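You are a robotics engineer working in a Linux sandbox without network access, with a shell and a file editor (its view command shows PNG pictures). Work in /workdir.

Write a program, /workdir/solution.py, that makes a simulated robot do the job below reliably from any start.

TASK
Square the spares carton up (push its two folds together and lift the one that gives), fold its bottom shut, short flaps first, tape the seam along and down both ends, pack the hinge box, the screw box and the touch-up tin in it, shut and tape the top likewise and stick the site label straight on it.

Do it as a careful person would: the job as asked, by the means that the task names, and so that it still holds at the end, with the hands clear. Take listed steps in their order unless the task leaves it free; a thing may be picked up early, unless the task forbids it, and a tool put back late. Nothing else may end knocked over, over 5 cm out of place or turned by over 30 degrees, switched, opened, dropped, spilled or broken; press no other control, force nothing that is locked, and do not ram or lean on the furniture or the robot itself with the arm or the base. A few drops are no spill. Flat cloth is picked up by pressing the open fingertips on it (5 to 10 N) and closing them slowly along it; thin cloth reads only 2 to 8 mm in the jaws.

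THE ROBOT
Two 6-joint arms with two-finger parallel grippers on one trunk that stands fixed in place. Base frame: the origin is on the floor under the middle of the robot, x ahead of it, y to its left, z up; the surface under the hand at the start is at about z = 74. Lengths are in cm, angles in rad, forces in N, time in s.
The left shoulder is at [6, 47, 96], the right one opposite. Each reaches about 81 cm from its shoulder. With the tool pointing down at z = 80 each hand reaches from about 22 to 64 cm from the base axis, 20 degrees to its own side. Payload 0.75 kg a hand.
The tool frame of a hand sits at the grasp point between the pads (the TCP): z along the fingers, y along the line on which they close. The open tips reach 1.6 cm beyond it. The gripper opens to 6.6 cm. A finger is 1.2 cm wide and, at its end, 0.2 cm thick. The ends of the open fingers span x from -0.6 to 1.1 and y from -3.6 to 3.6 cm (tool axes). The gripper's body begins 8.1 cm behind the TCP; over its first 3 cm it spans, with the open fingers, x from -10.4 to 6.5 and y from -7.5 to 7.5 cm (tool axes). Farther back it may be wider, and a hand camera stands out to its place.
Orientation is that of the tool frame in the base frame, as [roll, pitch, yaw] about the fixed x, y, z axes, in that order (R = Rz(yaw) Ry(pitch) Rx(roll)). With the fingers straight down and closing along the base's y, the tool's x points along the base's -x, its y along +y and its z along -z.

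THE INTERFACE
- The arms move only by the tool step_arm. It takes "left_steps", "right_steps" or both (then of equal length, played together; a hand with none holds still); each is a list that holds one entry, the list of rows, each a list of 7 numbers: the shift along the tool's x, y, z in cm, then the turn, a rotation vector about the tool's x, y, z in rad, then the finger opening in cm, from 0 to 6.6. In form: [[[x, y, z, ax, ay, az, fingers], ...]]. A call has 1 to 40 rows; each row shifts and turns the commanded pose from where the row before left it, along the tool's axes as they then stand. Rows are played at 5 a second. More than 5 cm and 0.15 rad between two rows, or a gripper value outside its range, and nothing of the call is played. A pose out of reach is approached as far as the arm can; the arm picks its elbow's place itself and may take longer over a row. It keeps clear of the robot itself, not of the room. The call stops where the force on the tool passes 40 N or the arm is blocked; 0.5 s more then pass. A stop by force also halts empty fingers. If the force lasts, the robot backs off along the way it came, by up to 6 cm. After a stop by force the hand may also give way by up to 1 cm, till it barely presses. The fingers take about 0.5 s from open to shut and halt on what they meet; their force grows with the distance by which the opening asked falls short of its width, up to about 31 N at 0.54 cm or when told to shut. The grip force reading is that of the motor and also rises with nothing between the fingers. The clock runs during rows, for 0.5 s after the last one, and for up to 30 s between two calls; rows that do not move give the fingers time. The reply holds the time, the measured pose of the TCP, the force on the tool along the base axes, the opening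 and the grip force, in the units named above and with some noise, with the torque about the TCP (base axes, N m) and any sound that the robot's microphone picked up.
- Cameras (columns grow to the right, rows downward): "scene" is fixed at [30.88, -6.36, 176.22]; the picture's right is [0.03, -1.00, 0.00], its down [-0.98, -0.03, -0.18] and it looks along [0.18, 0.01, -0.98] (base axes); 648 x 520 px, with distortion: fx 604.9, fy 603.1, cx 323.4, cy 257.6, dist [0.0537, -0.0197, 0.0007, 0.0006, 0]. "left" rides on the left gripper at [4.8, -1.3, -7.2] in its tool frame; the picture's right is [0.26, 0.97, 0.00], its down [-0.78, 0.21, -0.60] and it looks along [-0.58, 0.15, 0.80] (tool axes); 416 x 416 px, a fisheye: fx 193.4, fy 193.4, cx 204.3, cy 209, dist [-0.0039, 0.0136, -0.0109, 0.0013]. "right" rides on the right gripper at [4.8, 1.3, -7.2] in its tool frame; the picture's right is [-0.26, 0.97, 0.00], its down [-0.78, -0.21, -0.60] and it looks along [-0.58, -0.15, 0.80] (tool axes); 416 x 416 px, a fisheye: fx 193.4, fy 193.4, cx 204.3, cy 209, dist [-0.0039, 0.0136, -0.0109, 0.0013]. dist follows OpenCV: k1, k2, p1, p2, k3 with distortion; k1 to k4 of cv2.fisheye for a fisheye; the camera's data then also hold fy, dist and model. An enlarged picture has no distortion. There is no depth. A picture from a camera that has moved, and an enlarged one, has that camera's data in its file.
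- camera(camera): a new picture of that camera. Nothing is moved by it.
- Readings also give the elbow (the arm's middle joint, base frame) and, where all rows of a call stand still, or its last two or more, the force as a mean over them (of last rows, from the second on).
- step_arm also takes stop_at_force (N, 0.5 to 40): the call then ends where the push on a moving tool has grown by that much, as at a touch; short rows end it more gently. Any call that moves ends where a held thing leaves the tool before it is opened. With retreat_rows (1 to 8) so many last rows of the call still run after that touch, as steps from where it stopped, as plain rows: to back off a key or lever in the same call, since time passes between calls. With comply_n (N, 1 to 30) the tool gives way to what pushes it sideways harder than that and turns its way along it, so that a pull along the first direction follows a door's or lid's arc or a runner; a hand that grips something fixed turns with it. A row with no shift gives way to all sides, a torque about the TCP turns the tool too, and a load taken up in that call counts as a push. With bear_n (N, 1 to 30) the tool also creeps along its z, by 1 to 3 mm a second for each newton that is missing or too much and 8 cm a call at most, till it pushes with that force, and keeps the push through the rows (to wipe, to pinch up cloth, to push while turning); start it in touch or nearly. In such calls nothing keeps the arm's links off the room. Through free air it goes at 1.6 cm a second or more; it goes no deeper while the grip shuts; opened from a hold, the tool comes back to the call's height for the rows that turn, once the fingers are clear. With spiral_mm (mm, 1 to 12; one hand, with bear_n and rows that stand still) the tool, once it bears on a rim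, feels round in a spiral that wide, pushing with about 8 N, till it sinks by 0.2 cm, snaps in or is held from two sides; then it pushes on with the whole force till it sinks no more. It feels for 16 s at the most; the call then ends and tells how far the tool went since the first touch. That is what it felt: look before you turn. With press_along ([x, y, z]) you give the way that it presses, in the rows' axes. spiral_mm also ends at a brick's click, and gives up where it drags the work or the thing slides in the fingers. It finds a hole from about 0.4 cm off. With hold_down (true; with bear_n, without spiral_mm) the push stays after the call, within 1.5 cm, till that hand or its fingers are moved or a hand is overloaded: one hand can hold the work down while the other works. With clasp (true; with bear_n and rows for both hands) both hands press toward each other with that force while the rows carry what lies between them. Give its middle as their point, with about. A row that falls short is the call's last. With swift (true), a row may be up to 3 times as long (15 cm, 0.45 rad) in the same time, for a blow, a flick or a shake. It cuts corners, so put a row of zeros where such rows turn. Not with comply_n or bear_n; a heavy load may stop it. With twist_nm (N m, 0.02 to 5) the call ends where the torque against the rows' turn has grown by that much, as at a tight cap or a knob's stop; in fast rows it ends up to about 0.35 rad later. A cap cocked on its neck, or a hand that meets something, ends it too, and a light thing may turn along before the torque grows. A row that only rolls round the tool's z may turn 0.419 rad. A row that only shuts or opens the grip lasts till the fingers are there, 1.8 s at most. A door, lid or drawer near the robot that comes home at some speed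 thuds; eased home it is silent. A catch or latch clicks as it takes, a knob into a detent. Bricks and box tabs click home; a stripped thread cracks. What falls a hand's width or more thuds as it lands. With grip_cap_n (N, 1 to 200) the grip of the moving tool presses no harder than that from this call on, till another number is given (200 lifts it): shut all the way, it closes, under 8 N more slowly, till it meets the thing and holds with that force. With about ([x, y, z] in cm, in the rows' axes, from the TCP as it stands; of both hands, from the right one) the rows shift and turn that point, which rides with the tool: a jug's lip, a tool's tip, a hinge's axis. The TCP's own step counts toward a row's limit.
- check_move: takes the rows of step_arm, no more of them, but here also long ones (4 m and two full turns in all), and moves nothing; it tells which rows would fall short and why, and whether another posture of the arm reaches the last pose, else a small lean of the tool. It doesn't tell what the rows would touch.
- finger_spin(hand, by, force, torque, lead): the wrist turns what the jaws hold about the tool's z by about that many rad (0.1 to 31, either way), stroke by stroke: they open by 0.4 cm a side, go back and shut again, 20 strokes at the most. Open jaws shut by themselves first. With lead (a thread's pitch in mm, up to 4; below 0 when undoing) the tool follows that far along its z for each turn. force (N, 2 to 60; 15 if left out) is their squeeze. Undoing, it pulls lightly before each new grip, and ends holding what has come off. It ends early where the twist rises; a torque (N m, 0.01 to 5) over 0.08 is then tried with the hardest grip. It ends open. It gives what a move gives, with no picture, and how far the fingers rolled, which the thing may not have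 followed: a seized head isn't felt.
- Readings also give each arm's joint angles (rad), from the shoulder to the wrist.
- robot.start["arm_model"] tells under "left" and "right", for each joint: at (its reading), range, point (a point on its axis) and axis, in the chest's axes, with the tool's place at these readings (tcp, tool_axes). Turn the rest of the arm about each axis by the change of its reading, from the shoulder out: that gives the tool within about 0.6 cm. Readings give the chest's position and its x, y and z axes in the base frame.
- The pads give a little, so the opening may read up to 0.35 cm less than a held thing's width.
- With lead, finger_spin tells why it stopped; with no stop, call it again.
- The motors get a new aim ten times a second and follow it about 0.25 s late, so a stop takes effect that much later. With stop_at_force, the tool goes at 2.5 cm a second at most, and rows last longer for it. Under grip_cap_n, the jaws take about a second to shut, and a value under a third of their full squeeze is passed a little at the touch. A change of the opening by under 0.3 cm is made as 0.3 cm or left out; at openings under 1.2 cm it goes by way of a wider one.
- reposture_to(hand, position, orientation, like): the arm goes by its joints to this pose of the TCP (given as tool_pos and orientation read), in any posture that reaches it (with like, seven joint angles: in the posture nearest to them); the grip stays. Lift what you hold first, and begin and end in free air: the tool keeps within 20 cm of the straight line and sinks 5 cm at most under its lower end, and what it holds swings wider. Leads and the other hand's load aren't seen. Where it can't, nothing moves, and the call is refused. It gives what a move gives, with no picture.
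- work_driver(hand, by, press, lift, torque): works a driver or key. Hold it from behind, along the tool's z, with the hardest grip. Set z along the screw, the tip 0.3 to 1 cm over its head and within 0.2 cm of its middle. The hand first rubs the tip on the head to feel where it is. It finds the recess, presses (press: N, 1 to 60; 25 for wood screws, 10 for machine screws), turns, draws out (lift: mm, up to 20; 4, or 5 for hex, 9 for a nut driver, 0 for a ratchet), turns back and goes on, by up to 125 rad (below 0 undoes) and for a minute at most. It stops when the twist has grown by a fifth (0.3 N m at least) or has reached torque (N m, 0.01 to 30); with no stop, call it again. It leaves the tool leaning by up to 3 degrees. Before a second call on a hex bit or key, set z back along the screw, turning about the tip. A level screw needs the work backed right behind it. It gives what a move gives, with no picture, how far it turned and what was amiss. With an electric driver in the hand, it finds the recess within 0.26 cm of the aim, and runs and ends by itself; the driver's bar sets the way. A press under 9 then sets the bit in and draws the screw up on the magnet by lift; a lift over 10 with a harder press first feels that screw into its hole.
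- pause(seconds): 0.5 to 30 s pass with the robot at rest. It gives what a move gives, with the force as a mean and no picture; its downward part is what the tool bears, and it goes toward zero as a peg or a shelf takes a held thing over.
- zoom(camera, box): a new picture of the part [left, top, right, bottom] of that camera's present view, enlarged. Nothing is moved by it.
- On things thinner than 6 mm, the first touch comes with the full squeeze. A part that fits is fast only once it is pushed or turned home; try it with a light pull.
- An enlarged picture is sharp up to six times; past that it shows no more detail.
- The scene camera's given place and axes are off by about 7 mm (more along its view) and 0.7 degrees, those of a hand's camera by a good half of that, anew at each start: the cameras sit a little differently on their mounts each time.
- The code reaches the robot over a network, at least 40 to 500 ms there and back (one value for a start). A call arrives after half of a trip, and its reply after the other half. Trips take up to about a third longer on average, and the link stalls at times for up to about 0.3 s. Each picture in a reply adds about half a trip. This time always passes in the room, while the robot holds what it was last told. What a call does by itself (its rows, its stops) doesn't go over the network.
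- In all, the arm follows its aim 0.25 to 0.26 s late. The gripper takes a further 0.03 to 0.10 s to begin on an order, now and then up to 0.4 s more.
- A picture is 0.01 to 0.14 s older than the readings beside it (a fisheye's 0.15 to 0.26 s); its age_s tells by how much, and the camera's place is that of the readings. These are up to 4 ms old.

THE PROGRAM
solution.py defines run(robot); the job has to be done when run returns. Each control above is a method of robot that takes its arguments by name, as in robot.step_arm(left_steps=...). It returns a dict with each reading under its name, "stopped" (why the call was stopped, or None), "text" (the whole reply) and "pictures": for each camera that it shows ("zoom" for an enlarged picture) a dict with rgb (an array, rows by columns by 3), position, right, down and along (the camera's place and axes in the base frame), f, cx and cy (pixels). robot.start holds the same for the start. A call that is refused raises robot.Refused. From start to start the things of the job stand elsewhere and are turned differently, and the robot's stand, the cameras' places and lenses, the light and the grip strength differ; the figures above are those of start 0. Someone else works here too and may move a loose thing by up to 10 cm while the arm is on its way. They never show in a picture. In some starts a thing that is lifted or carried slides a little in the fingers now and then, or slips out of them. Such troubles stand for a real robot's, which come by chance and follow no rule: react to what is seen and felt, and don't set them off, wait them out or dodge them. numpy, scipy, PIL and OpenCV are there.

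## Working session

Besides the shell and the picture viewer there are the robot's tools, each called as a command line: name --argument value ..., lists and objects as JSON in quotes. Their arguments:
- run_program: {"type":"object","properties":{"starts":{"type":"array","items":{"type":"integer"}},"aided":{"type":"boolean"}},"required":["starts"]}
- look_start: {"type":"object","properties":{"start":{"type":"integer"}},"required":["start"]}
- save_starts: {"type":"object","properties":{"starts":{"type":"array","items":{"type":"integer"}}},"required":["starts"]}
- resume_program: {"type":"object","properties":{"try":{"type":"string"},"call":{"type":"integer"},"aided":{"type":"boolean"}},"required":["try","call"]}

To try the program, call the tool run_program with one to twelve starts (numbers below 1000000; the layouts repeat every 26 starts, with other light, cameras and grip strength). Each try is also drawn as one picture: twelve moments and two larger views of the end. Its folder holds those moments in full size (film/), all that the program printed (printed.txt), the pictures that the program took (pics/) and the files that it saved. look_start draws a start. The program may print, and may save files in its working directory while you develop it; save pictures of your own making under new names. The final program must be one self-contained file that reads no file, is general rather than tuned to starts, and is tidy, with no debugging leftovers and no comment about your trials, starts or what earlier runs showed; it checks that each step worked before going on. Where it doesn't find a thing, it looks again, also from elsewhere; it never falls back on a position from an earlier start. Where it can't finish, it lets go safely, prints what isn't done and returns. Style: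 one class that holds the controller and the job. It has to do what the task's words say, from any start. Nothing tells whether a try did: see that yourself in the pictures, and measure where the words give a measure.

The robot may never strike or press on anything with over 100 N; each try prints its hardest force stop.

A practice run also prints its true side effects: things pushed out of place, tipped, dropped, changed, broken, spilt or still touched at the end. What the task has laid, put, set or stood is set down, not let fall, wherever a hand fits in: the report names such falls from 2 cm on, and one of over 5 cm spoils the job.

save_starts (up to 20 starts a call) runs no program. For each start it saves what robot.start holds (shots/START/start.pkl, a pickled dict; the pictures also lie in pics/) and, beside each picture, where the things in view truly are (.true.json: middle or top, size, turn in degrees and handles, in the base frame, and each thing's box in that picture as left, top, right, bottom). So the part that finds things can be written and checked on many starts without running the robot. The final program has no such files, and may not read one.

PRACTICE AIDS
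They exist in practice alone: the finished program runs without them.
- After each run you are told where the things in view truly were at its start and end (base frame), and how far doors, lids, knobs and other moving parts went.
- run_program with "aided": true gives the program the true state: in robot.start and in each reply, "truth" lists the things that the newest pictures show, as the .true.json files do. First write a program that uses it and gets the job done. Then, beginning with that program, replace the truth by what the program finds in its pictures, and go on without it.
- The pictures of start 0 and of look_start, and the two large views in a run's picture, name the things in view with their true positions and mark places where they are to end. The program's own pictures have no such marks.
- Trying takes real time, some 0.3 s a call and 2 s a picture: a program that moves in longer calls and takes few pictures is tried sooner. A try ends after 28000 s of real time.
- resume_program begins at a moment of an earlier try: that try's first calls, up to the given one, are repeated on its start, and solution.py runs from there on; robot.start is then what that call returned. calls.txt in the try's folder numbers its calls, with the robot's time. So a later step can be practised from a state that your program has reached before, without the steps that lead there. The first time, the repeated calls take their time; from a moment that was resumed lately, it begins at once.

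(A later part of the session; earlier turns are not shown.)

```bash
cd /workdir; ls -la src; wc -l src/*.py
```

```text
total 140
drwxr-xr-x 2 agent agent  4096 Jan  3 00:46 .
drwxr-xr-x 8 agent agent  4096 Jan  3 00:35 ..
-rw-r--r-- 1 agent agent  7104 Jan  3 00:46 10_geom.py
-rw-r--r-- 1 agent agent  5085 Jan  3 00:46 20_shapes.py
-rw-r--r-- 1 agent agent 19275 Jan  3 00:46 25_scripts.py
-rw-r--r-- 1 agent agent  8941 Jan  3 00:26 30_vision.py
-rw-r--r-- 1 agent agent 12418 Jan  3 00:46 40_motion.py
-rw-r--r-- 1 agent agent  4447 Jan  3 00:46 45_planning.py
-rw-r--r-- 1 agent agent  7780 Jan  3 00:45 50_seeing.py
-rw-r--r-- 1 agent agent  5424 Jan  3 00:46 55_finding.py
-rw-r--r-- 1 agent agent 10898 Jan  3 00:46 60_job.py
-rw-r--r-- 1 agent agent  5644 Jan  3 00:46 dev_overlay.py
-rw-r--r-- 1 agent agent  2568 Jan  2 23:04 fake.py
-rw-r--r-- 1 agent agent   389 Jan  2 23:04 mk.py
-rw-r--r-- 1 agent agent  1807 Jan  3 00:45 pl.py
-rw-r--r-- 1 agent agent  1872 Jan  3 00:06 vz.py
-rw-r--r-- 1 agent agent  2918 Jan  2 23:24 x_collect.py
-rw-r--r-- 1 agent agent  1044 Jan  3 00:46 x_job.py
  225 src/10_geom.py
   98 src/20_shapes.py
  326 src/25_scripts.py
  168 src/30_vision.py
  236 src/40_motion.py
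   80 src/45_planning.py
  118 src/50_seeing.py
   96 src/55_finding.py
  219 src/60_job.py
  117 src/dev_overlay.py
   44 src/fake.py
    6 src/mk.py
   34 src/pl.py
   32 src/vz.py
   52 src/x_collect.py
   22 src/x_job.py
 1873 total
```

```bash
cd /workdir/src; cat 10_geom.py 20_shapes.py
```

```text
"""Makes up, packs, tapes and labels the spares carton with two arms.

Lengths are in cm, forces in N; joint angles are in rad, all other angles in degrees.
"""
import itertools
import math

import cv2
import numpy as np
from scipy.optimize import least_squares
from scipy.spatial.transform import Rotation

# ---------------------------------------------------------------- poses

X, Y, Z = np.eye(3)
TABLE = 74.0


def sin(angle):
    return math.sin(math.radians(angle))


def cos(angle):
    return math.cos(math.radians(angle))


def wrap(angle, period=360):
    return (angle + period / 2) % period - period / 2


def norm(v):
    return np.linalg.norm(v, axis=-1)


def unit(v):
    return np.asarray(v, float) / norm(v)


def Rx(angle):
    c, s = cos(angle), sin(angle)
    return np.array([[1.0, 0, 0], [0, c, -s], [0, s, c]])


def Ry(angle):
    c, s = cos(angle), sin(angle)
    return np.array([[c, 0, s], [0, 1.0, 0], [-s, 0, c]])


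def Rz(angle):
    c, s = cos(angle), sin(angle)
    return np.array([[c, -s, 0], [s, c, 0], [0, 0, 1.0]])


def rotvec(R):
    return Rotation.from_matrix(R).as_rotvec()


def rotation(vector):
    return cv2.Rodrigues(np.asarray(vector, float))[0]


def axes(z, x):
    """The rotation with this z axis whose x axis is nearest to x."""
    z = unit(z)
    y = unit(np.cross(z, x))
    return np.column_stack([np.cross(y, z), y, z])


def pose(position=(0, 0, 0), R=np.eye(3)):
    T = np.eye(4)
    T[:3, :3], T[:3, 3] = R, position
    return T


def offset(error):
    """The small move that a shift and a rotation vector make."""
    return pose(error[:3], rotation(error[3:]))


def placed(spot, z=TABLE):
    """The frame of a spot (x, y, yaw) at a height."""
    return pose([spot[0], spot[1], z], Rz(spot[2]))


def inv(T):
    return pose(-T[:3, :3].T @ T[:3, 3], T[:3, :3].T)


def app(T, points):
    return np.asarray(points, float) @ T[:3, :3].T + T[:3, 3]


def shifted(T, step):
    return pose(T[:3, 3] + step, T[:3, :3])


def back(T, distance):
    return shifted(T, -distance * T[:3, 2])


def blend(A, B, t):
    R = A[:3, :3] @ rotation(rotvec(A[:3, :3].T @ B[:3, :3]) * t)
    return pose(A[:3, 3] + t * (B[:3, 3] - A[:3, 3]), R)


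def apart(A, B):
    """Distance and turn (rad) between two poses."""
    turn = math.acos(min(1, max(-1, ((A[:3, :3] * B[:3, :3]).sum() - 1) / 2)))
    return float(norm(B[:3, 3] - A[:3, 3])), turn


def tip_at(point, R, tip=(0, 0, 1.6)):
    """The tool pose that brings a point of the hand, the fingertips by default, to this place."""
    return pose(np.asarray(point, float) - R @ np.array(tip, float), R)


DOWN = axes(-Z, -X)

# ---------------------------------------------------------------- the arms

HANDS = ('left', 'right')
SIDE = {'left': 1, 'right': -1}
OTHER = {'left': 'right', 'right': 'left'}
UPPER_ARM, FOREARM, HAND, CRANK = 30.59, 30.0, 20.0, 0.1974
LIMITS = np.array([[-3.05, 3.05], [-1.815, 1.2217], [0.035, 3.106], [-3.054, 3.054], [-1.8326, 2.199], [-3.054, 3.054]])
STIFFNESS = np.array([72.0, 320.0, 260.0, 75.0, 100.0, 12.0])  # N m per rad
TRAIL_UP = np.array([3, 8, 7, 5, 5, 6]) / 1000  # how far friction holds each joint back
TRAIL_DOWN = np.array([3, 6, 10, 5, 5, 6]) / 1000
SWEEP = np.array([50, 45, 35, 15, 20, 8.0])  # how far each joint moves the hand, per rad


def shoulder(hand):
    return np.array([6.0, 47.0 * SIDE[hand], 96.0])


def footing(hand, error):
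    """What an arm's being set a little off on its stand does to its poses."""
    return pose(shoulder(hand)) @ offset(error[6:12]) @ pose(-shoulder(hand))


def links(hand, q):
    """Tool pose, elbow and wrist at these joint angles."""
    a = np.degrees(q)
    R = Rz(-SIDE[hand] * a[0])
    elbow = shoulder(hand) + R @ Ry(a[1] + math.degrees(CRANK))[:, 2] * UPPER_ARM
    R = R @ Ry(a[1] + a[2])
    wrist = elbow + R[:, 2] * FOREARM
    R = R @ Rz(-SIDE[hand] * a[3]) @ Ry(a[4]) @ Rz(-SIDE[hand] * a[5])
    return pose(wrist + R[:, 2] * HAND, R), elbow, wrist


def fk(hand, q):
    return links(hand, q)[0]


def ik(hand, T, flipped=False):
    """Joint angles with the wrist bent down or flipped over, and the reach that the arm has to spare."""
    m, s = -SIDE[hand], -1 if flipped else 1
    w = T[:3, 3] - T[:3, 2] * HAND - shoulder(hand)
    spare = UPPER_ARM + FOREARM - math.sqrt(w @ w)
    d = min(max(UPPER_ARM + FOREARM - spare, 1), UPPER_ARM + FOREARM - 1e-6)
    head, lean = math.atan2(w[1], w[0]), math.atan2(math.hypot(w[0], w[1]), w[2])
    upper = lean - math.acos((UPPER_ARM ** 2 + d * d - FOREARM ** 2) / (2 * UPPER_ARM * d)) - CRANK
    fore = lean + math.acos((FOREARM ** 2 + d * d - UPPER_ARM ** 2) / (2 * FOREARM * d))
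    W = (Rz(math.degrees(head)) @ Ry(math.degrees(fore))).T @ T[:3, :3]
    return np.array([m * head, upper, fore - upper, m * math.atan2(s * W[1, 2], s * W[0, 2]),
                     s * math.acos(max(-1, min(1, W[2, 2]))), m * math.atan2(s * W[2, 1], -s * W[2, 0])]), spare


def ik_near(hand, T, near):
    q, spare = ik(hand, T, near[4] < 0)
    return near + wrap(q - near, 2 * math.pi), spare


def give(hand, q, force, point):
    """How far the joints yield when this point of the hand exerts this force (both in tool axes)."""
    if not force.any():
        return np.zeros(6)
    T = fk(hand, q)
    lever = np.array([app(fk(hand, q + d), point) - app(T, point) for d in np.eye(6) * 1e-4]) * 100
    return lever @ (T[:3, :3] @ force) / STIFFNESS


def finger_balls(jaw):
    """The fingers as balls (x, y, z, radius) in the tool frame."""
    finger = np.array([(0.2, 0.1, 1.1, 0.6), (0.1, 0.3, 0.2, 0.85), (-0.2, 0.5, -1.0, 1.25), (-0.6, 0.8, -2.7, 1.7), (-1.1, 1.3, -5.4, 2.6)])
    finger[:, 1] += jaw / 2
    return np.vstack([finger, finger * [1, -1, 1, 1]])


def hand_balls(hand, jaw):
    eye = -1.3 * SIDE[hand]
    rail = [(0, y, -9.5, 1.7) for y in (-5.8, -3, 0, 3, 5.8)]
    body = [(-7.5, 0, -12, 3.0), (-4, 0, -12.5, 2.2), (4.8, eye, -8.2, 1.8), (3.2, eye, -10.5, 2.0), (0, 0, -13, 3.7), (0, 0, -17, 3.7)]
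    return np.vstack([finger_balls(jaw), rail, body])


def carried(T, balls):
    return np.column_stack([app(T, balls[:, :3]), balls[:, 3]])


def block(T, size):
    """An obstacle, which is a list of boxes: one of this size about the frame T."""
    return [(inv(T), np.asarray(size, float) / 2)]


def gaps(balls, obstacle):
    d = np.array([np.abs(app(T, balls[:, :3])) - half for T, half in obstacle])
    return (norm(np.maximum(d, 0)) + np.minimum(d.max(axis=2), 0)).min(axis=0) - balls[:, 3]


def gap(balls, obstacle):
    return float(gaps(balls, obstacle).min())


def gap_between(a, b):
    return float((norm(a[:, None, :3] - b[None, :, :3]) - a[:, None, 3] - b[None, :, 3]).min())


STAND = {'table': block(pose([60, 0, 64]), [200, 200, 20]), 'plate': block(pose([0, 0, 74]), [39, 140, 20]),
         'mast': block(pose([-14, 0, 110]), [12, 16, 120])}
FIXED = ('plate', 'label', 'leaflet', 'gun')  # what the work has to keep clear of
NO_LOAD = {'balls': np.zeros((0, 4)), 'point': np.array([0, 0, 1.6]), 'weight': 0.0, 'middle': np.zeros(3)}
REST = np.array([0.2, -0.45, 1.85, 0.0, 1.55, 0.0])

# ---------------------------------------------------------------- the things

GOODS = {'hinge box': (11.5, 5.2, 3.6), 'screw box': (7.2, 4.8, 3.8), 'tin': (5.1, 5.1, 4.0)}
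RIM = {'inverted': 92.8, 'upright': 84.4}  # height of the upper long flaps' creases
LABEL_HEIGHT = 81.5


def part(colour, middle, size, rounded=False):
    return colour, pose(middle), np.array(size) / 2, rounded


def moved(T, parts):
    return [(colour, T @ frame, half, rounded) for colour, frame, half, rounded in parts]


def wall(rim, i, corner=90):
    """A wall's frame at the rim: x along it, y inward, z up. In the rim's frame, x along the seam, the walls stand at +x, -x, +y, -y."""
    across = cos(corner) * X + sin(corner) * Y
    middle, along = [(12 * X, across), (-12 * X, -across), (8.5 * across, -X), (-8.5 * across, X)][i]
    inward = np.array([-along[1], along[0], 0])
    return rim @ pose(middle - 0.2 * inward, np.column_stack([along, inward, Z]))


def flap(rim, i, angle, corner=90):
    """The frame of a wall's upper flap, z from the crease to the tip; it is shut at 90."""
    return wall(rim, i, corner) @ pose(-0.4 * Z * (i < 2), Rx(-angle))


def tube(corner, upper=(0, 0, 0, 0), lower=0):
    parts = []
    for i in range(4):
        length, crease = (17, 4.7) if i < 2 else (24, 5.1)
        middle = wall(pose(-5.1 * Z), i, corner)
        parts += moved(middle, [part('card', (0, 0, 0), (length, 0.4, 2 * crease))])
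        for end, angle in ((1, upper[i]), (-1, lower)):
            parts += moved(middle @ pose(end * crease * Z, Rx(-end * angle)), [part('card', (0, 0, 4.3 * end), (length - 0.6, 0.4, 8.6))])
    return parts


def hull(rim, top, bottom, corner=90):
    """Points all over the carton's walls between two heights from the rim."""
    sheet = np.array([(a, 0, z) for a in np.linspace(-1, 1, 6) for z in np.linspace(bottom, top, 6)])
    return np.vstack([app(wall(rim, i, corner), sheet * [8.7 if i < 2 else 12.2, 1, 1]) for i in range(4)])


def lying(spot):
    """The bottom's rim as the carton lies on a long wall; the spot is that wall's, yaw along the tube, then the corner angle."""
    return placed(spot) @ pose([-5.1, -8.5 * cos(spot[3]), 0.4 + 8.5 * sin(spot[3])], np.column_stack([Y, -Z, -X]))


def printed(colour, size, band):
    """A box with a coloured band (middle, size) on its white lid."""
    return [part('any', (0, 0, size[2] / 2), size), part('white', (0, 0, size[2]), (*size[:2], 0.02)),
            part(colour, (*band[0], size[2]), (*band[1], 0.04))]


SHAPES = {
    'flat': [part('face', (0, -17, 1.35), (10.1, 24, 0.02)), part('face', (0, -16.85, 1.35), (27.3, 23.7, 0.02))]
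    + moved(pose([0, -5, 1.35], Rx(-2)), [part('face', (0, 8.5, 0), (9.4, 17, 0.02)), part('face', (0, 8.3, 0), (26.55, 16.6, 0.02))]),
    'hinge box': printed('blue', GOODS['hinge box'], ((0, 1.89), (11.45, 1.42))),
    'screw box': printed('red', GOODS['screw box'], ((2.59, 0), (2.03, 4.8))),
    'tin': [part('green', (0, 0, 4), (3.53, 3.53, 0.02), True)],
    'gun': [part('red', (3.65, 0.9, 5.5), (7.56, 7.56, 0.02), True), part('orange', (3.65, 0.9, 5.3), (11, 11, 0.02), True),
            part('red', (-8.7, -1.75, 2.8), (12.9, 2.05, 3.2))],
    'leaflet': [part('paper', (1, 0, 0.3), (2, 42, 0.02)), part('any', (7, 0, 0.3), (10, 50, 0.02))],
    'label': [part('pale', (0, 0, 7.5), (11.5, 7.7, 0.02)), part('dark', (2.6, 0, 3.7), (11.8, 12, 7.4))],
}
BULK = {'gun': [((-8.5, -1.75, 2.4), (13.6, 2.4, 4.8)), ((3.65, 0.9, 2.9), (11, 11, 5.8)), ((11, -3.5, 2.9), (9, 6, 5.8))],
        'leaflet': [((3 + 5 * i, 0, 3.5 + 3.3 * i), (6, 42, 7 + 6.6 * i)) for i in range(4)],
        'label': [((2.6, 0, 0), (11.8, 12, 15)), ((0, 0, 0), (11.5, 7.7, 15))], 'tin': [((0, 0, 2), (4.8, 4.8, 4))]}


def shape(name, spot):
    """A thing's parts: colour, frame, half sizes and whether it is a disc."""
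    if name == 'lying':
        return moved(lying(spot), tube(spot[3]))
    if name in RIM:
        return moved(placed(spot, RIM[name]), tube(spot[3], spot[4:], 90 * (name == 'upright')))
    return moved(placed(spot), SHAPES[name])


def bulk(name, spot):
    """The room that a thing takes up, as an obstacle."""
    frame = placed(spot)
    if name in BULK:
        return [box for middle, size in BULK[name] for box in block(frame @ pose(middle), size)]
    signs = np.array(list(itertools.product((-1, 1), repeat=3)))
    corners = np.vstack([app(inv(frame) @ p[1], signs * p[2]) for p in shape(name, spot)])
    low, high = corners.min(axis=0) * [1, 1, 0], corners.max(axis=0)
    return block(frame @ pose((low + high) / 2), high - low)


CARTON = ('flat', 'lying', 'inverted', 'upright')
SEARCH = {'flat': ((44, -13, 0), 22), 'label': ((57, 14, 0), 22), 'leaflet': ((68, -20, 0), 18), 'gun': ((49, -55, 0), 20),
          **dict.fromkeys(GOODS, ((44, 18, 0), 30))}  # the part of the bench in which each thing is first looked for
TURNS = {'flat': range(-48, 49, 4), 'label': range(-60, 61, 6), 'leaflet': range(-20, 21, 2), 'gun': range(-54, 61, 6),
         'hinge box': range(0, 360, 10), 'screw box': range(0, 360, 12), 'tin': [0]}
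```

```bash
cd /workdir/src; cat 25_scripts.py
```

```text
# ---------------------------------------------------------------- the moves
#
# A script is a list of steps. A step holds the arguments of Packer.move. With 'free' its hand finds its own way
# to the pose; 'passes' gives points that the work passes through, 'rests' those on which it comes to stand;
# 'holding' names the hands that must then have card in their jaws, 'sound' what must be heard.

GRIP = pose([-3.4, -1.75, 2.3], np.diag([1.0, -1, -1]))  # the hand on the gun's handle, in the gun's frame
ROLLER = np.array([14.1, -5.2, 3.1])
GUN_BALLS = np.array([(3.65, 0.9, 2.9, 6), (10.5, -2.5, 2.9, 2.9), (14.1, -5.2, 1.5, 1.4), (14.1, -5.2, 4.7, 1.4), (-13.5, -1.75, 2.8, 1.9)])
DEEPEST = {'inverted': 135, 'upright': 127}  # how far the short flaps can be bent in
PLACES = {'hinge box': (-6.4, -16), 'screw box': (6.4, 16), 'tin': (0, 0)}  # where along the seam each is packed, and the hand's roll there
FLAP_OF = {'left': 0, 'right': 1}  # the short flap next to each hand while the seam runs across


def both(make, *values):
    """The poses of both hands for each of the values."""
    return {hand: [make(hand, value) for value in values] for hand in HANDS}


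def unloaded(*hands):
    return {hand: np.zeros(3) for hand in hands}


def opened(width, hands=HANDS):
    return {hand: width for hand in hands}


def pinching(frame, along, out, lean, side=1):
    """The hand with a flap between its pads, leaning along the crease."""
    return frame @ pose([along, 0, out], axes(-Z * cos(lean) - X * sin(lean), side * X))


def nudging(rim, i, angle, along=0, lean=45, swing=0, out=6.5):
    """The hand with its fingertips on the outside of a flap."""
    R = wall(rim, i)[:3, :3] @ Rz(swing) @ axes(Y * sin(lean) - Z * cos(lean), -Y)
    return tip_at(app(flap(rim, i, angle), [along, -0.2, out]), R, (0.6 * np.clip((angle + lean - 90) / 20, -1, 1), 0, 1.6))


def at_fold(spot, hand, across, up, lean, corner=-0.6):
    """The hand beside the lying carton, leaning away from it, with a corner of its fingertips at this place."""
    inward = -SIDE[hand] * Y
    return placed(spot) @ tip_at([-1.5, across, up], axes(inward * sin(lean) - Z * cos(lean), inward), (corner, 0, 1.6))


def flat_points(spot):
    return hull(lying([*spot[:3], 2]), 8.6, -18.8, 2)


def dragging(start, end):
    """Presses on the flat carton and draws it along."""
    def pressing(spot, up):
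        return tip_at(app(placed(spot), [-2, -11, up]), axes(unit([0.2, 0.15, -1]), -X))
    return [dict(right=pressing(start, 6), jaws={'right': 6.6}, free=True),
            dict(right=[pressing(start, 1.3)] * 2, push={'right': [0 * Z, -12 * Z]}, speed=6),
            dict(right=pressing(end, 1.3), speed=6, passes=flat_points(end)),
            dict(right=[pressing(end, 1.3), pressing(end, 6)], push=unloaded('right'))]


def shifting(start, end):
    """Takes the flat carton by its two folds and slides it."""
    def beside(hand, spot, away, up):
        return at_fold(spot, hand, -8.5 + SIDE[hand] * (21.6 + away), up, 20)
    way = np.linspace(start[:3], end[:3], 4)
    return [dict(left=beside('left', start, 1.5, 6), jaws={'left': 5}, free=True),
            dict(right=beside('right', start, 1.5, 6), jaws={'right': 5}, free=True),
            dict(both(lambda hand, away: beside(hand, start, away, 0.1), 1.5, 0), speed=6),
            dict(push={hand: -5 * SIDE[hand] * Rz(start[2])[:, 1] for hand in HANDS}),
            dict(both(lambda hand, spot: beside(hand, spot, 0, 0.1), *way), speed=7, passes=np.vstack([flat_points(s) for s in way])),
            dict(push=unloaded(*HANDS)),
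            dict(both(lambda hand, up: beside(hand, end, 1.5, up), 0.5, 7))]


def levering(spot, height, force):
    """Pushes the flat carton's folds together and lifts the right one."""
    across = Rz(spot[2])[:, 1]
    return [dict(left=at_fold(spot, 'left', 14.2, 6, 20), jaws={'left': 4}, free=True),
            dict(right=at_fold(spot, 'right', -31.5, 6, 28), jaws={'right': 4}, free=True),
            dict(left=at_fold(spot, 'left', 14.2, 1.5, 20), right=at_fold(spot, 'right', -31.5, 1.5, 28), speed=10),
            dict(left=at_fold(spot, 'left', 14.2, -0.5, 20), right=at_fold(spot, 'right', -31.5, -0.4, 28), speed=3),
            dict(left=at_fold(spot, 'left', 12.9, -0.5, 20), right=at_fold(spot, 'right', -31.3, height + 0.4, 28), speed=3),
            dict(right=at_fold(spot, 'right', -30, height, 28), speed=3, passes=flat_points(spot)),
            dict(push={'left': -force * across, 'right': force * across}, wait=1),
            dict(right=at_fold(spot, 'right', -30, height + 1.5, 28), speed=3),
            dict(left=at_fold(spot, 'left', 12.9, -0.4, 20), right=at_fold(spot, 'right', -28.6, 3.9, 28, 0.6),
                 push={'left': -2 * across, 'right': 3 * across}, speed=3)]


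def raising(spot):
    """Swings the right fold up and far beyond square, as the card springs back."""
    def arc(angle, radius, press, lean=28):
        return at_fold(spot, 'right', -12 - radius * cos(angle) + press * sin(angle), 0.4 + radius * sin(angle) + press * cos(angle), lean, 0.6)
    return [dict(left=at_fold(spot, 'left', 13, -0.2, 40), right=arc(25, 16.6, -0.15), push=unloaded(*HANDS), speed=4),
            dict(right=[arc(angle, 16.4, -0.3) for angle in (35, 45, 60, 75, 90)], speed=6),
            dict(left=[at_fold(spot, 'left', 15, 1, 40), at_fold(spot, 'left', 30, 19, 30)]),
            dict(right=[arc(angle, 16.7, 0.2 * (angle > 120)) for angle in range(100, 141, 10)], speed=7,
                 passes=np.vstack([hull(lying([*spot[:3], angle]), 8.6, -18.8, angle) for angle in (110, 135)])),
            dict(right=[arc(angle, 15, 0.6, 28 if angle > 110 else 45) for angle in range(135, 59, -15)], speed=8),
            dict(right=shifted(arc(60, 18, -2, 45), 8 * Z))]


def standing_up(spot, turn, end):
    """Pinches the short bottom flaps of the lying carton and stands it on its top flaps; turn is where it turns (x, y, lift)."""
    def hands(hand, rim, angle):
        return pinching(flap(rim, FLAP_OF[hand], angle), 2.5 * SIDE[hand], 6, -38 * SIDE[hand], SIDE[hand])

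    def first(hand, away):
        place = app(flap(lying(spot), FLAP_OF[hand], 0, spot[3]), [2.5 * SIDE[hand], 0, 6])
        return back(pose(place, hands(hand, square, 0)[:3, :3]), away) @ pose(R=Ry(2.5 * away))

    def turned(angle):
        x, y, yaw = np.array([turn[0], turn[1], end[2] - 90]) + max(0, 1 - angle / 45) * (middle - [turn[0], turn[1], end[2] - 90])
        height = TABLE + 2 + 13.7 * sin(angle) + 8.9 * cos(angle) + turn[2] * sin(angle)
        return pose([x, y, height], Rz(yaw) @ Ry(angle)) @ pose(-5.1 * X, np.column_stack([Y, -Z, -X]))

    middle = np.r_[app(lying(spot), -5.1 * Z)[:2], spot[2]]
    square, down = lying([*middle, 90]), placed(end, RIM['inverted'] + 0.1)
    way = [turned(angle) for angle in range(15, 91, 15)] + [shifted(down, 1.2 * Z)]
    return [dict(left=first('left', 6), jaws={'left': 3.5}, free=True), dict(right=first('right', 6), jaws={'right': 3.5}, free=True),
            dict(both(first, 0), speed=6),
            dict(jaws=opened(0), wait=3, grip_cap_n=200, holding=HANDS),
            dict(both(lambda hand, rim: hands(hand, rim, -10), turned(0)), speed=5),
            dict(both(lambda hand, rim: hands(hand, rim, -20), *way), speed=10, passes=np.vstack([hull(rim, 8.6, -18.8) for rim in way])),
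            dict(both(lambda hand, angle: hands(hand, down, angle), -20, -5), speed=4, rests=hull(down, 0, 0)),
            dict(jaws=opened(4), wait=3),
            dict(both(lambda hand, up: shifted(hands(hand, down, -5), up * Z), 5.5))]


def squaring(spot):
    """All that is done to the carton where it lies."""
    return levering(spot, 0.3, 20) + raising(spot) + standing_up(np.r_[spot, 76], (38, -2, 0), (40, -2, 90))[:3]


def creasing(rim, deepest):
    """Bends both short flaps in so far that they stay nearly shut."""
    def hands(hand, angle, out=6.5):
        return nudging(rim, FLAP_OF[hand], angle, lean=float(np.interp(angle, (0, 90, 135), (35, 26, 23))), out=out)
    return [dict(left=hands('left', -30, 9), jaws={'left': 3}, free=True), dict(right=hands('right', -30, 9), jaws={'right': 3}, free=True),
            dict(both(hands, -20, *np.linspace(0, deepest, 10)), speed=10),
            dict(both(hands, *np.linspace(deepest - 15, 50, 5)), speed=10),
            dict(both(lambda hand, away: shifted(hands(hand, 50), away * (SIDE[hand] * rim[:3, 0] + Z)), 6))]


def carrying(state, start, end, lift):
    """Moves the carton by its upright long flaps."""
    def hands(hand, spot, up=0.0, away=0):
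        return back(pinching(flap(placed(spot, RIM[state] + up), 2 + (hand == 'left'), 0), 4, 6.5, 35 if hand == 'left' else 10), away)
    way, bottom = np.linspace(start[:3], end[:3], 5), TABLE - RIM[state]
    return [dict(left=hands('left', start, 0, 6), jaws={'left': 4}, free=True), dict(right=hands('right', start, 0, 6), jaws={'right': 4}, free=True),
            dict(both(hands, start), speed=8),
            dict(jaws=opened(0), wait=3, grip_cap_n=200, holding=HANDS),
            dict(both(lambda hand, spot: hands(hand, spot, lift), *way), speed=10,
                 passes=np.vstack([hull(placed(spot, RIM[state]), 8.6, bottom) for spot in way[1:]])),
            dict(both(lambda hand, spot: hands(hand, spot, 0.1), end), speed=4, rests=hull(placed(end), 0, 0)),
            dict(jaws=opened(3.5), wait=3),
            dict(both(lambda hand, away: hands(hand, end, 0, away), 6))]


def tucking(rim, rest):
    """The right hand's spread fingers hold both short flaps down while the left hand folds the left long flap over them."""
    def pinch(angle):
        return pinching(flap(rim, 3, angle), 9.5, 6.3, 65)

    def wedge(up):
        return rim @ tip_at([0, 1.5, up], axes(-Z, Y))
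    flare = (8.95 - 8.6 * sin(rest)) / math.tan(math.radians(21))
    return [dict(left=back(pinch(0), 6), jaws={'left': 4}, free=True), dict(right=wedge(10), jaws={'right': 3.5}, free=True),
            dict(left=pinch(0), speed=8),
            dict(jaws={'left': 0}, wait=3, grip_cap_n=200, holding=['left']),
            dict(right=wedge(8.6 * cos(rest) - 0.4 - flare), speed=8),
            dict(jaws={'right': 6.6}, wait=4),
            dict(right=wedge(-flare - 0.9), speed=3),
            dict(left=[pinch(angle) for angle in (10, 20, 30, 40)], push={'left': -5 * Z}, speed=5),
            dict(jaws={'right': 3}, push={'left': -2.5 * Z}, wait=2),
            dict(right=wedge(11), speed=10),
            dict(right=nudging(rim, 2, -25, 1, out=9), jaws={'right': 0}, free=True),
            dict(left=[pinch(angle) for angle in (50, 60, 71)], push={'left': -2.5 * Z}, speed=6),
            dict(left=[pinch(angle) for angle in (55, 40)], push=unloaded('left'), speed=6),
            dict(jaws={'left': 3}, wait=3),
            dict(left=back(pinch(40), 6))]


def closing(rim):
    """Folds both long flaps down and leaves the left hand's spread fingers holding them."""
    def left(*angles):
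        return [nudging(rim, 3, angle, swing=35) for angle in angles]

    def right(*angles):
        return [nudging(rim, 2, angle, 1) for angle in angles]

    def straddle(angle):
        return tip_at(app(flap(rim, 3, angle), [5, -0.3, 6.3]) + 2.45 * across, rim[:3, :3] @ axes(-X - Z, -Z), (0.6, 0, 1.6))
    across = rim[:3, 1]
    return [dict(left=left(-5)[0], jaws={'left': 0}, free=True), dict(right=right(-25)[0], jaws={'right': 0}, free=True),
            dict(left=left(15, 30, 45, 60, 75, 90), right=right(-20, -10, -3, 3, 5, 5), speed=6),
            dict(push={'left': -22 * Z}),
            dict(right=right(20, 35, 50, 65, 80, 90), speed=6,
                 push={'right': [-a * across - b * Z for a, b in ((6, 2), (6, 4), (5, 6), (3, 8), (1, 9), (0, 18))],
                       'left': [a * across - 22 * Z for a in (3, 3, 3, 2, 0, 0)]}),
            dict(left=left(75, 60, 35, 15), push=unloaded('left'), speed=8),
            dict(left=[shifted(left(15)[0], 4 * Z), shifted(straddle(30), 6 * Z), straddle(30)], jaws={'left': 4.6}),
            dict(left=[straddle(angle) for angle in (50, 65, 80, 90)], speed=6,
                 push={'left': [a * across - b * Z for a, b in ((1, 1), (2, 4), (1, 8), (0, 12))]}),
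            dict(right=back(right(90)[0], 8), push={'right': 0 * Z, 'left': -26 * Z})]


def taping(rim, grip):
    """Rolls the gun up the far end, along the seam and down the near end; the left hand keeps the carton still."""
    def rolling(*marks):
        poses = [rim @ tip_at([e, 0, z], axes(Y, -X * cos(slope) - Z * sin(slope)), ROLLER) @ grip for e, z, slope, _ in marks]
        return dict(right=poses, push={'right': [rim[:3, :3] @ mark[3] for mark in marks]}, speed=4)
    hold = nudging(rim, 3, 90, 3, swing=10, out=2)
    corner = [(-12.4 - 1.2 * cos(a), 0.3 + 1.2 * sin(a), 86, 4 * (X * cos(a) - Z * sin(a))) for a in (30, 60, 90)]
    return [dict(right=rolling((-16, -7, 90, 0 * X))['right'], free=True, load=gun_load(grip)),
            rolling((-13.6, -7, 90, 0 * X), (-13.6, -7, 90, 5 * X)),
            dict(rolling((-13.6, 0, 88, 5 * X)), sound='rip'),
            dict(rolling(*corner, (-4, 1.5, 84, -4 * Z)), sound='rip'),
            dict(push=unloaded('left')),
            dict(left=shifted(hold, 4 * Z), jaws={'left': 0}, free=True), dict(left=hold, speed=8),
            dict(push={'left': -24 * Z}),
            dict(rolling((4, 1.5, 65, -4 * Z), (12.4, 1.5, 42, -4 * Z), (14.5, 1.5, 37, -Z), (15, 0, 34, 0 * Z)), sound='rip'),
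            dict(rolling((13.6, 0, 34, -5 * X), (13.6, -6.2, 39, -5 * X)), sound='rip'),
            dict(rolling((16, -5.5, 45, 0 * X), (21, -3, 52, 0 * X)), sound='snap'),
            dict(right=rolling((19, 3, 60, 0 * X))['right']),
            dict(push=unloaded('left')), dict(left=back(hold, 7))]


def gun_load(grip):
    held = inv(grip)
    return {'balls': carried(held, GUN_BALLS), 'point': app(held, ROLLER), 'weight': 3.5, 'middle': app(held, [2, 0, 2.9])}


def taking(name, spot, hold, draw):
    """The left hand takes one of the goods with this hold and lifts it, after drawing it aside."""
    T = placed(spot) @ hold
    box = np.array(list(itertools.product(np.linspace(-0.5, 0.5, 5), (-0.5, 0.5), (0.5, 1)))) * GOODS[name]
    return [dict(left=shifted(T, 9 * Z), jaws={'left': 6.6}, free=True),
            dict(left=[shifted(T, 4 * Z), T], speed=8),
            dict(jaws={'left': 0}, wait=6, grip_cap_n=15),
            dict(left=[shifted(T, draw + 0.6 * Z), shifted(T, draw + 8 * Z)], speed=10, passes=app(placed(spot), box) + draw + 2 * Z)]


def goods_hold(along, turn, pitch):
    return pose([along, 0, 2.4], Rz(turn) @ axes(X * sin(pitch) - Z * cos(pitch), -X))


def goods_load(name, hold):
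    length, width, height = GOODS[name]
    balls = np.array([(x, 0, height / 2, 0.58 * width) for x in np.linspace(width - length, length - width, 3) / 2])
    return dict(NO_LOAD, balls=carried(inv(hold), balls), weight=1.5)


def setting_down(T, height):
    """The left hand lowers what it holds to this pose, lets go and draws back."""
    return [dict(left=shifted(T, height * Z), free=True),
            dict(left=shifted(T, 2 * Z), speed=10), dict(left=T, speed=4),
            dict(jaws={'left': 6.4}, wait=3),
            dict(left=[back(T, 3.5), shifted(back(T, 3.5), (height - 3) * Z)], speed=10)]


def peeling(spot, turn):
    """The left hand takes the label by the end that overhangs its feeder and draws it off."""
    def hand(away, up, short=0):
        return back(placed(spot, LABEL_HEIGHT) @ pose([-5.7 - away, 0, 0.5 + up], Rz(turn) @ axes(X * cos(20) - Z * sin(20), Y)), short)
    return [dict(left=hand(0, 0, 7), jaws={'left': 3}, free=True), dict(left=hand(0, 0), speed=5),
            dict(jaws={'left': 0}, wait=3, grip_cap_n=200),
            dict(left=[hand(2, 0.3), hand(5, 0.8), hand(9, 2), hand(12, 5), hand(12, 14)], speed=6)]


def clasping(hand, pivot, roll, slope, away=0.0):
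    """The hand against a long wall of the shut carton, which is rolled about the line between the hands."""
    inward = SIDE[hand] * Y
    return pivot @ pose(R=Ry(roll)) @ tip_at(-inward * (8.9 + away + 0.6 * abs(sin(slope))), axes(inward * cos(slope) - Z * sin(slope), Z))


def sliding(start, end):
    """Slides the shut, inverted carton between both hands."""
    def hands(hand, spot, away=0):
        return clasping(hand, placed(spot, RIM['inverted'] - 6), 0, 35, away)
    way = np.linspace(start[:3], end[:3], 3)
    return [dict(left=hands('left', start, 3), jaws={'left': 5.5}, free=True), dict(right=hands('right', start, 3), jaws={'right': 5.5}, free=True),
            dict(both(hands, start), speed=5),
            dict(push={hand: 4 * SIDE[hand] * Rz(start[2])[:, 1] for hand in HANDS}),
            dict(both(hands, *way), speed=5, passes=hull(placed(end), 18.8, 0), rests=hull(placed(end), 0, 0)),
            dict(push=unloaded(*HANDS)),
            dict(both(lambda hand, away: hands(hand, end, away), 3))]


def flipping(start, end):
    """Clasps the inverted carton by its long walls and turns it over in the air."""
    def rolled(hand, roll, height=94.0, away=0):
        return clasping(hand, placed(end, height), roll, 8 * cos(roll), away)
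    pivot, rolls = placed(start, RIM['inverted'] - 7), range(0, 181, 15)
    swept = [hull(placed(end, 94) @ pose(R=Ry(roll)) @ pose(7 * Z), 0, -18.8) for roll in rolls[::2]]
    return [dict(left=clasping('left', pivot, 0, 8, 2.5), jaws={'left': 5.5}, free=True),
            dict(right=clasping('right', pivot, 0, 8, 2.5), jaws={'right': 5.5}, free=True),
            dict(both(lambda hand, away: clasping(hand, pivot, 0, 8, away), 0), speed=5),
            dict(push={hand: 9 * SIDE[hand] * pivot[:3, 1] for hand in HANDS}),
            dict(both(lambda hand, up: clasping(hand, shifted(pivot, up * Z), 0, 8), 3.3), speed=8),
            dict(both(rolled, *rolls), speed=10, passes=np.vstack(swept)),
            dict(both(lambda hand, height: rolled(hand, 180, height), 84, 81.2), speed=6, rests=hull(placed(end), 0, 0), passes=hull(placed(end), 19, 0)),
            dict(push=unloaded(*HANDS)),
            dict(both(lambda hand, away: rolled(hand, 180, 82, away), 3), speed=6)]


def labelling(rim):
    """Lays the label, which hangs from the left hand, on the lid, and presses it down with the right."""
    def lay(e, z):
        return rim @ pose([e, -4.2, z], axes(-X * cos(20) - Z * sin(20), -Y))

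    def dab(e, z):
        return rim @ tip_at([e, -4.3, z], axes(-Z * cos(25) - Y * sin(25), Y))

    def press(e):
        return [dict(right=dab(e, 2), speed=8), dict(right=[dab(e, 0.2)] * 2, push={'right': [0 * Z, -8 * Z]}, speed=3, wait=1)]

    def lift(e):
        return [dict(right=dab(e, 2), push=unloaded('right'), speed=5)]
    return [dict(left=lay(3.9, 11), free=True), dict(left=lay(3.9, 7), speed=6),
            dict(left=[lay(3.9, 5.5), lay(4.9, 3.5), lay(5.5, 1.2)], speed=3),
            dict(right=dab(-4, 6), jaws={'right': 0}, free=True),
            *press(-4), *lift(-4), *press(-1.5), *lift(-1.5), *press(1),
            dict(left=lay(5.5, 1.8), jaws={'left': 1.4}, wait=2),
            dict(left=lay(9, 1.8), speed=2), dict(left=[lay(11, 3), lay(11, 8)], speed=6),
            *lift(1), *press(4.2), *lift(4.2), dict(right=dab(4.2, 8))]
```

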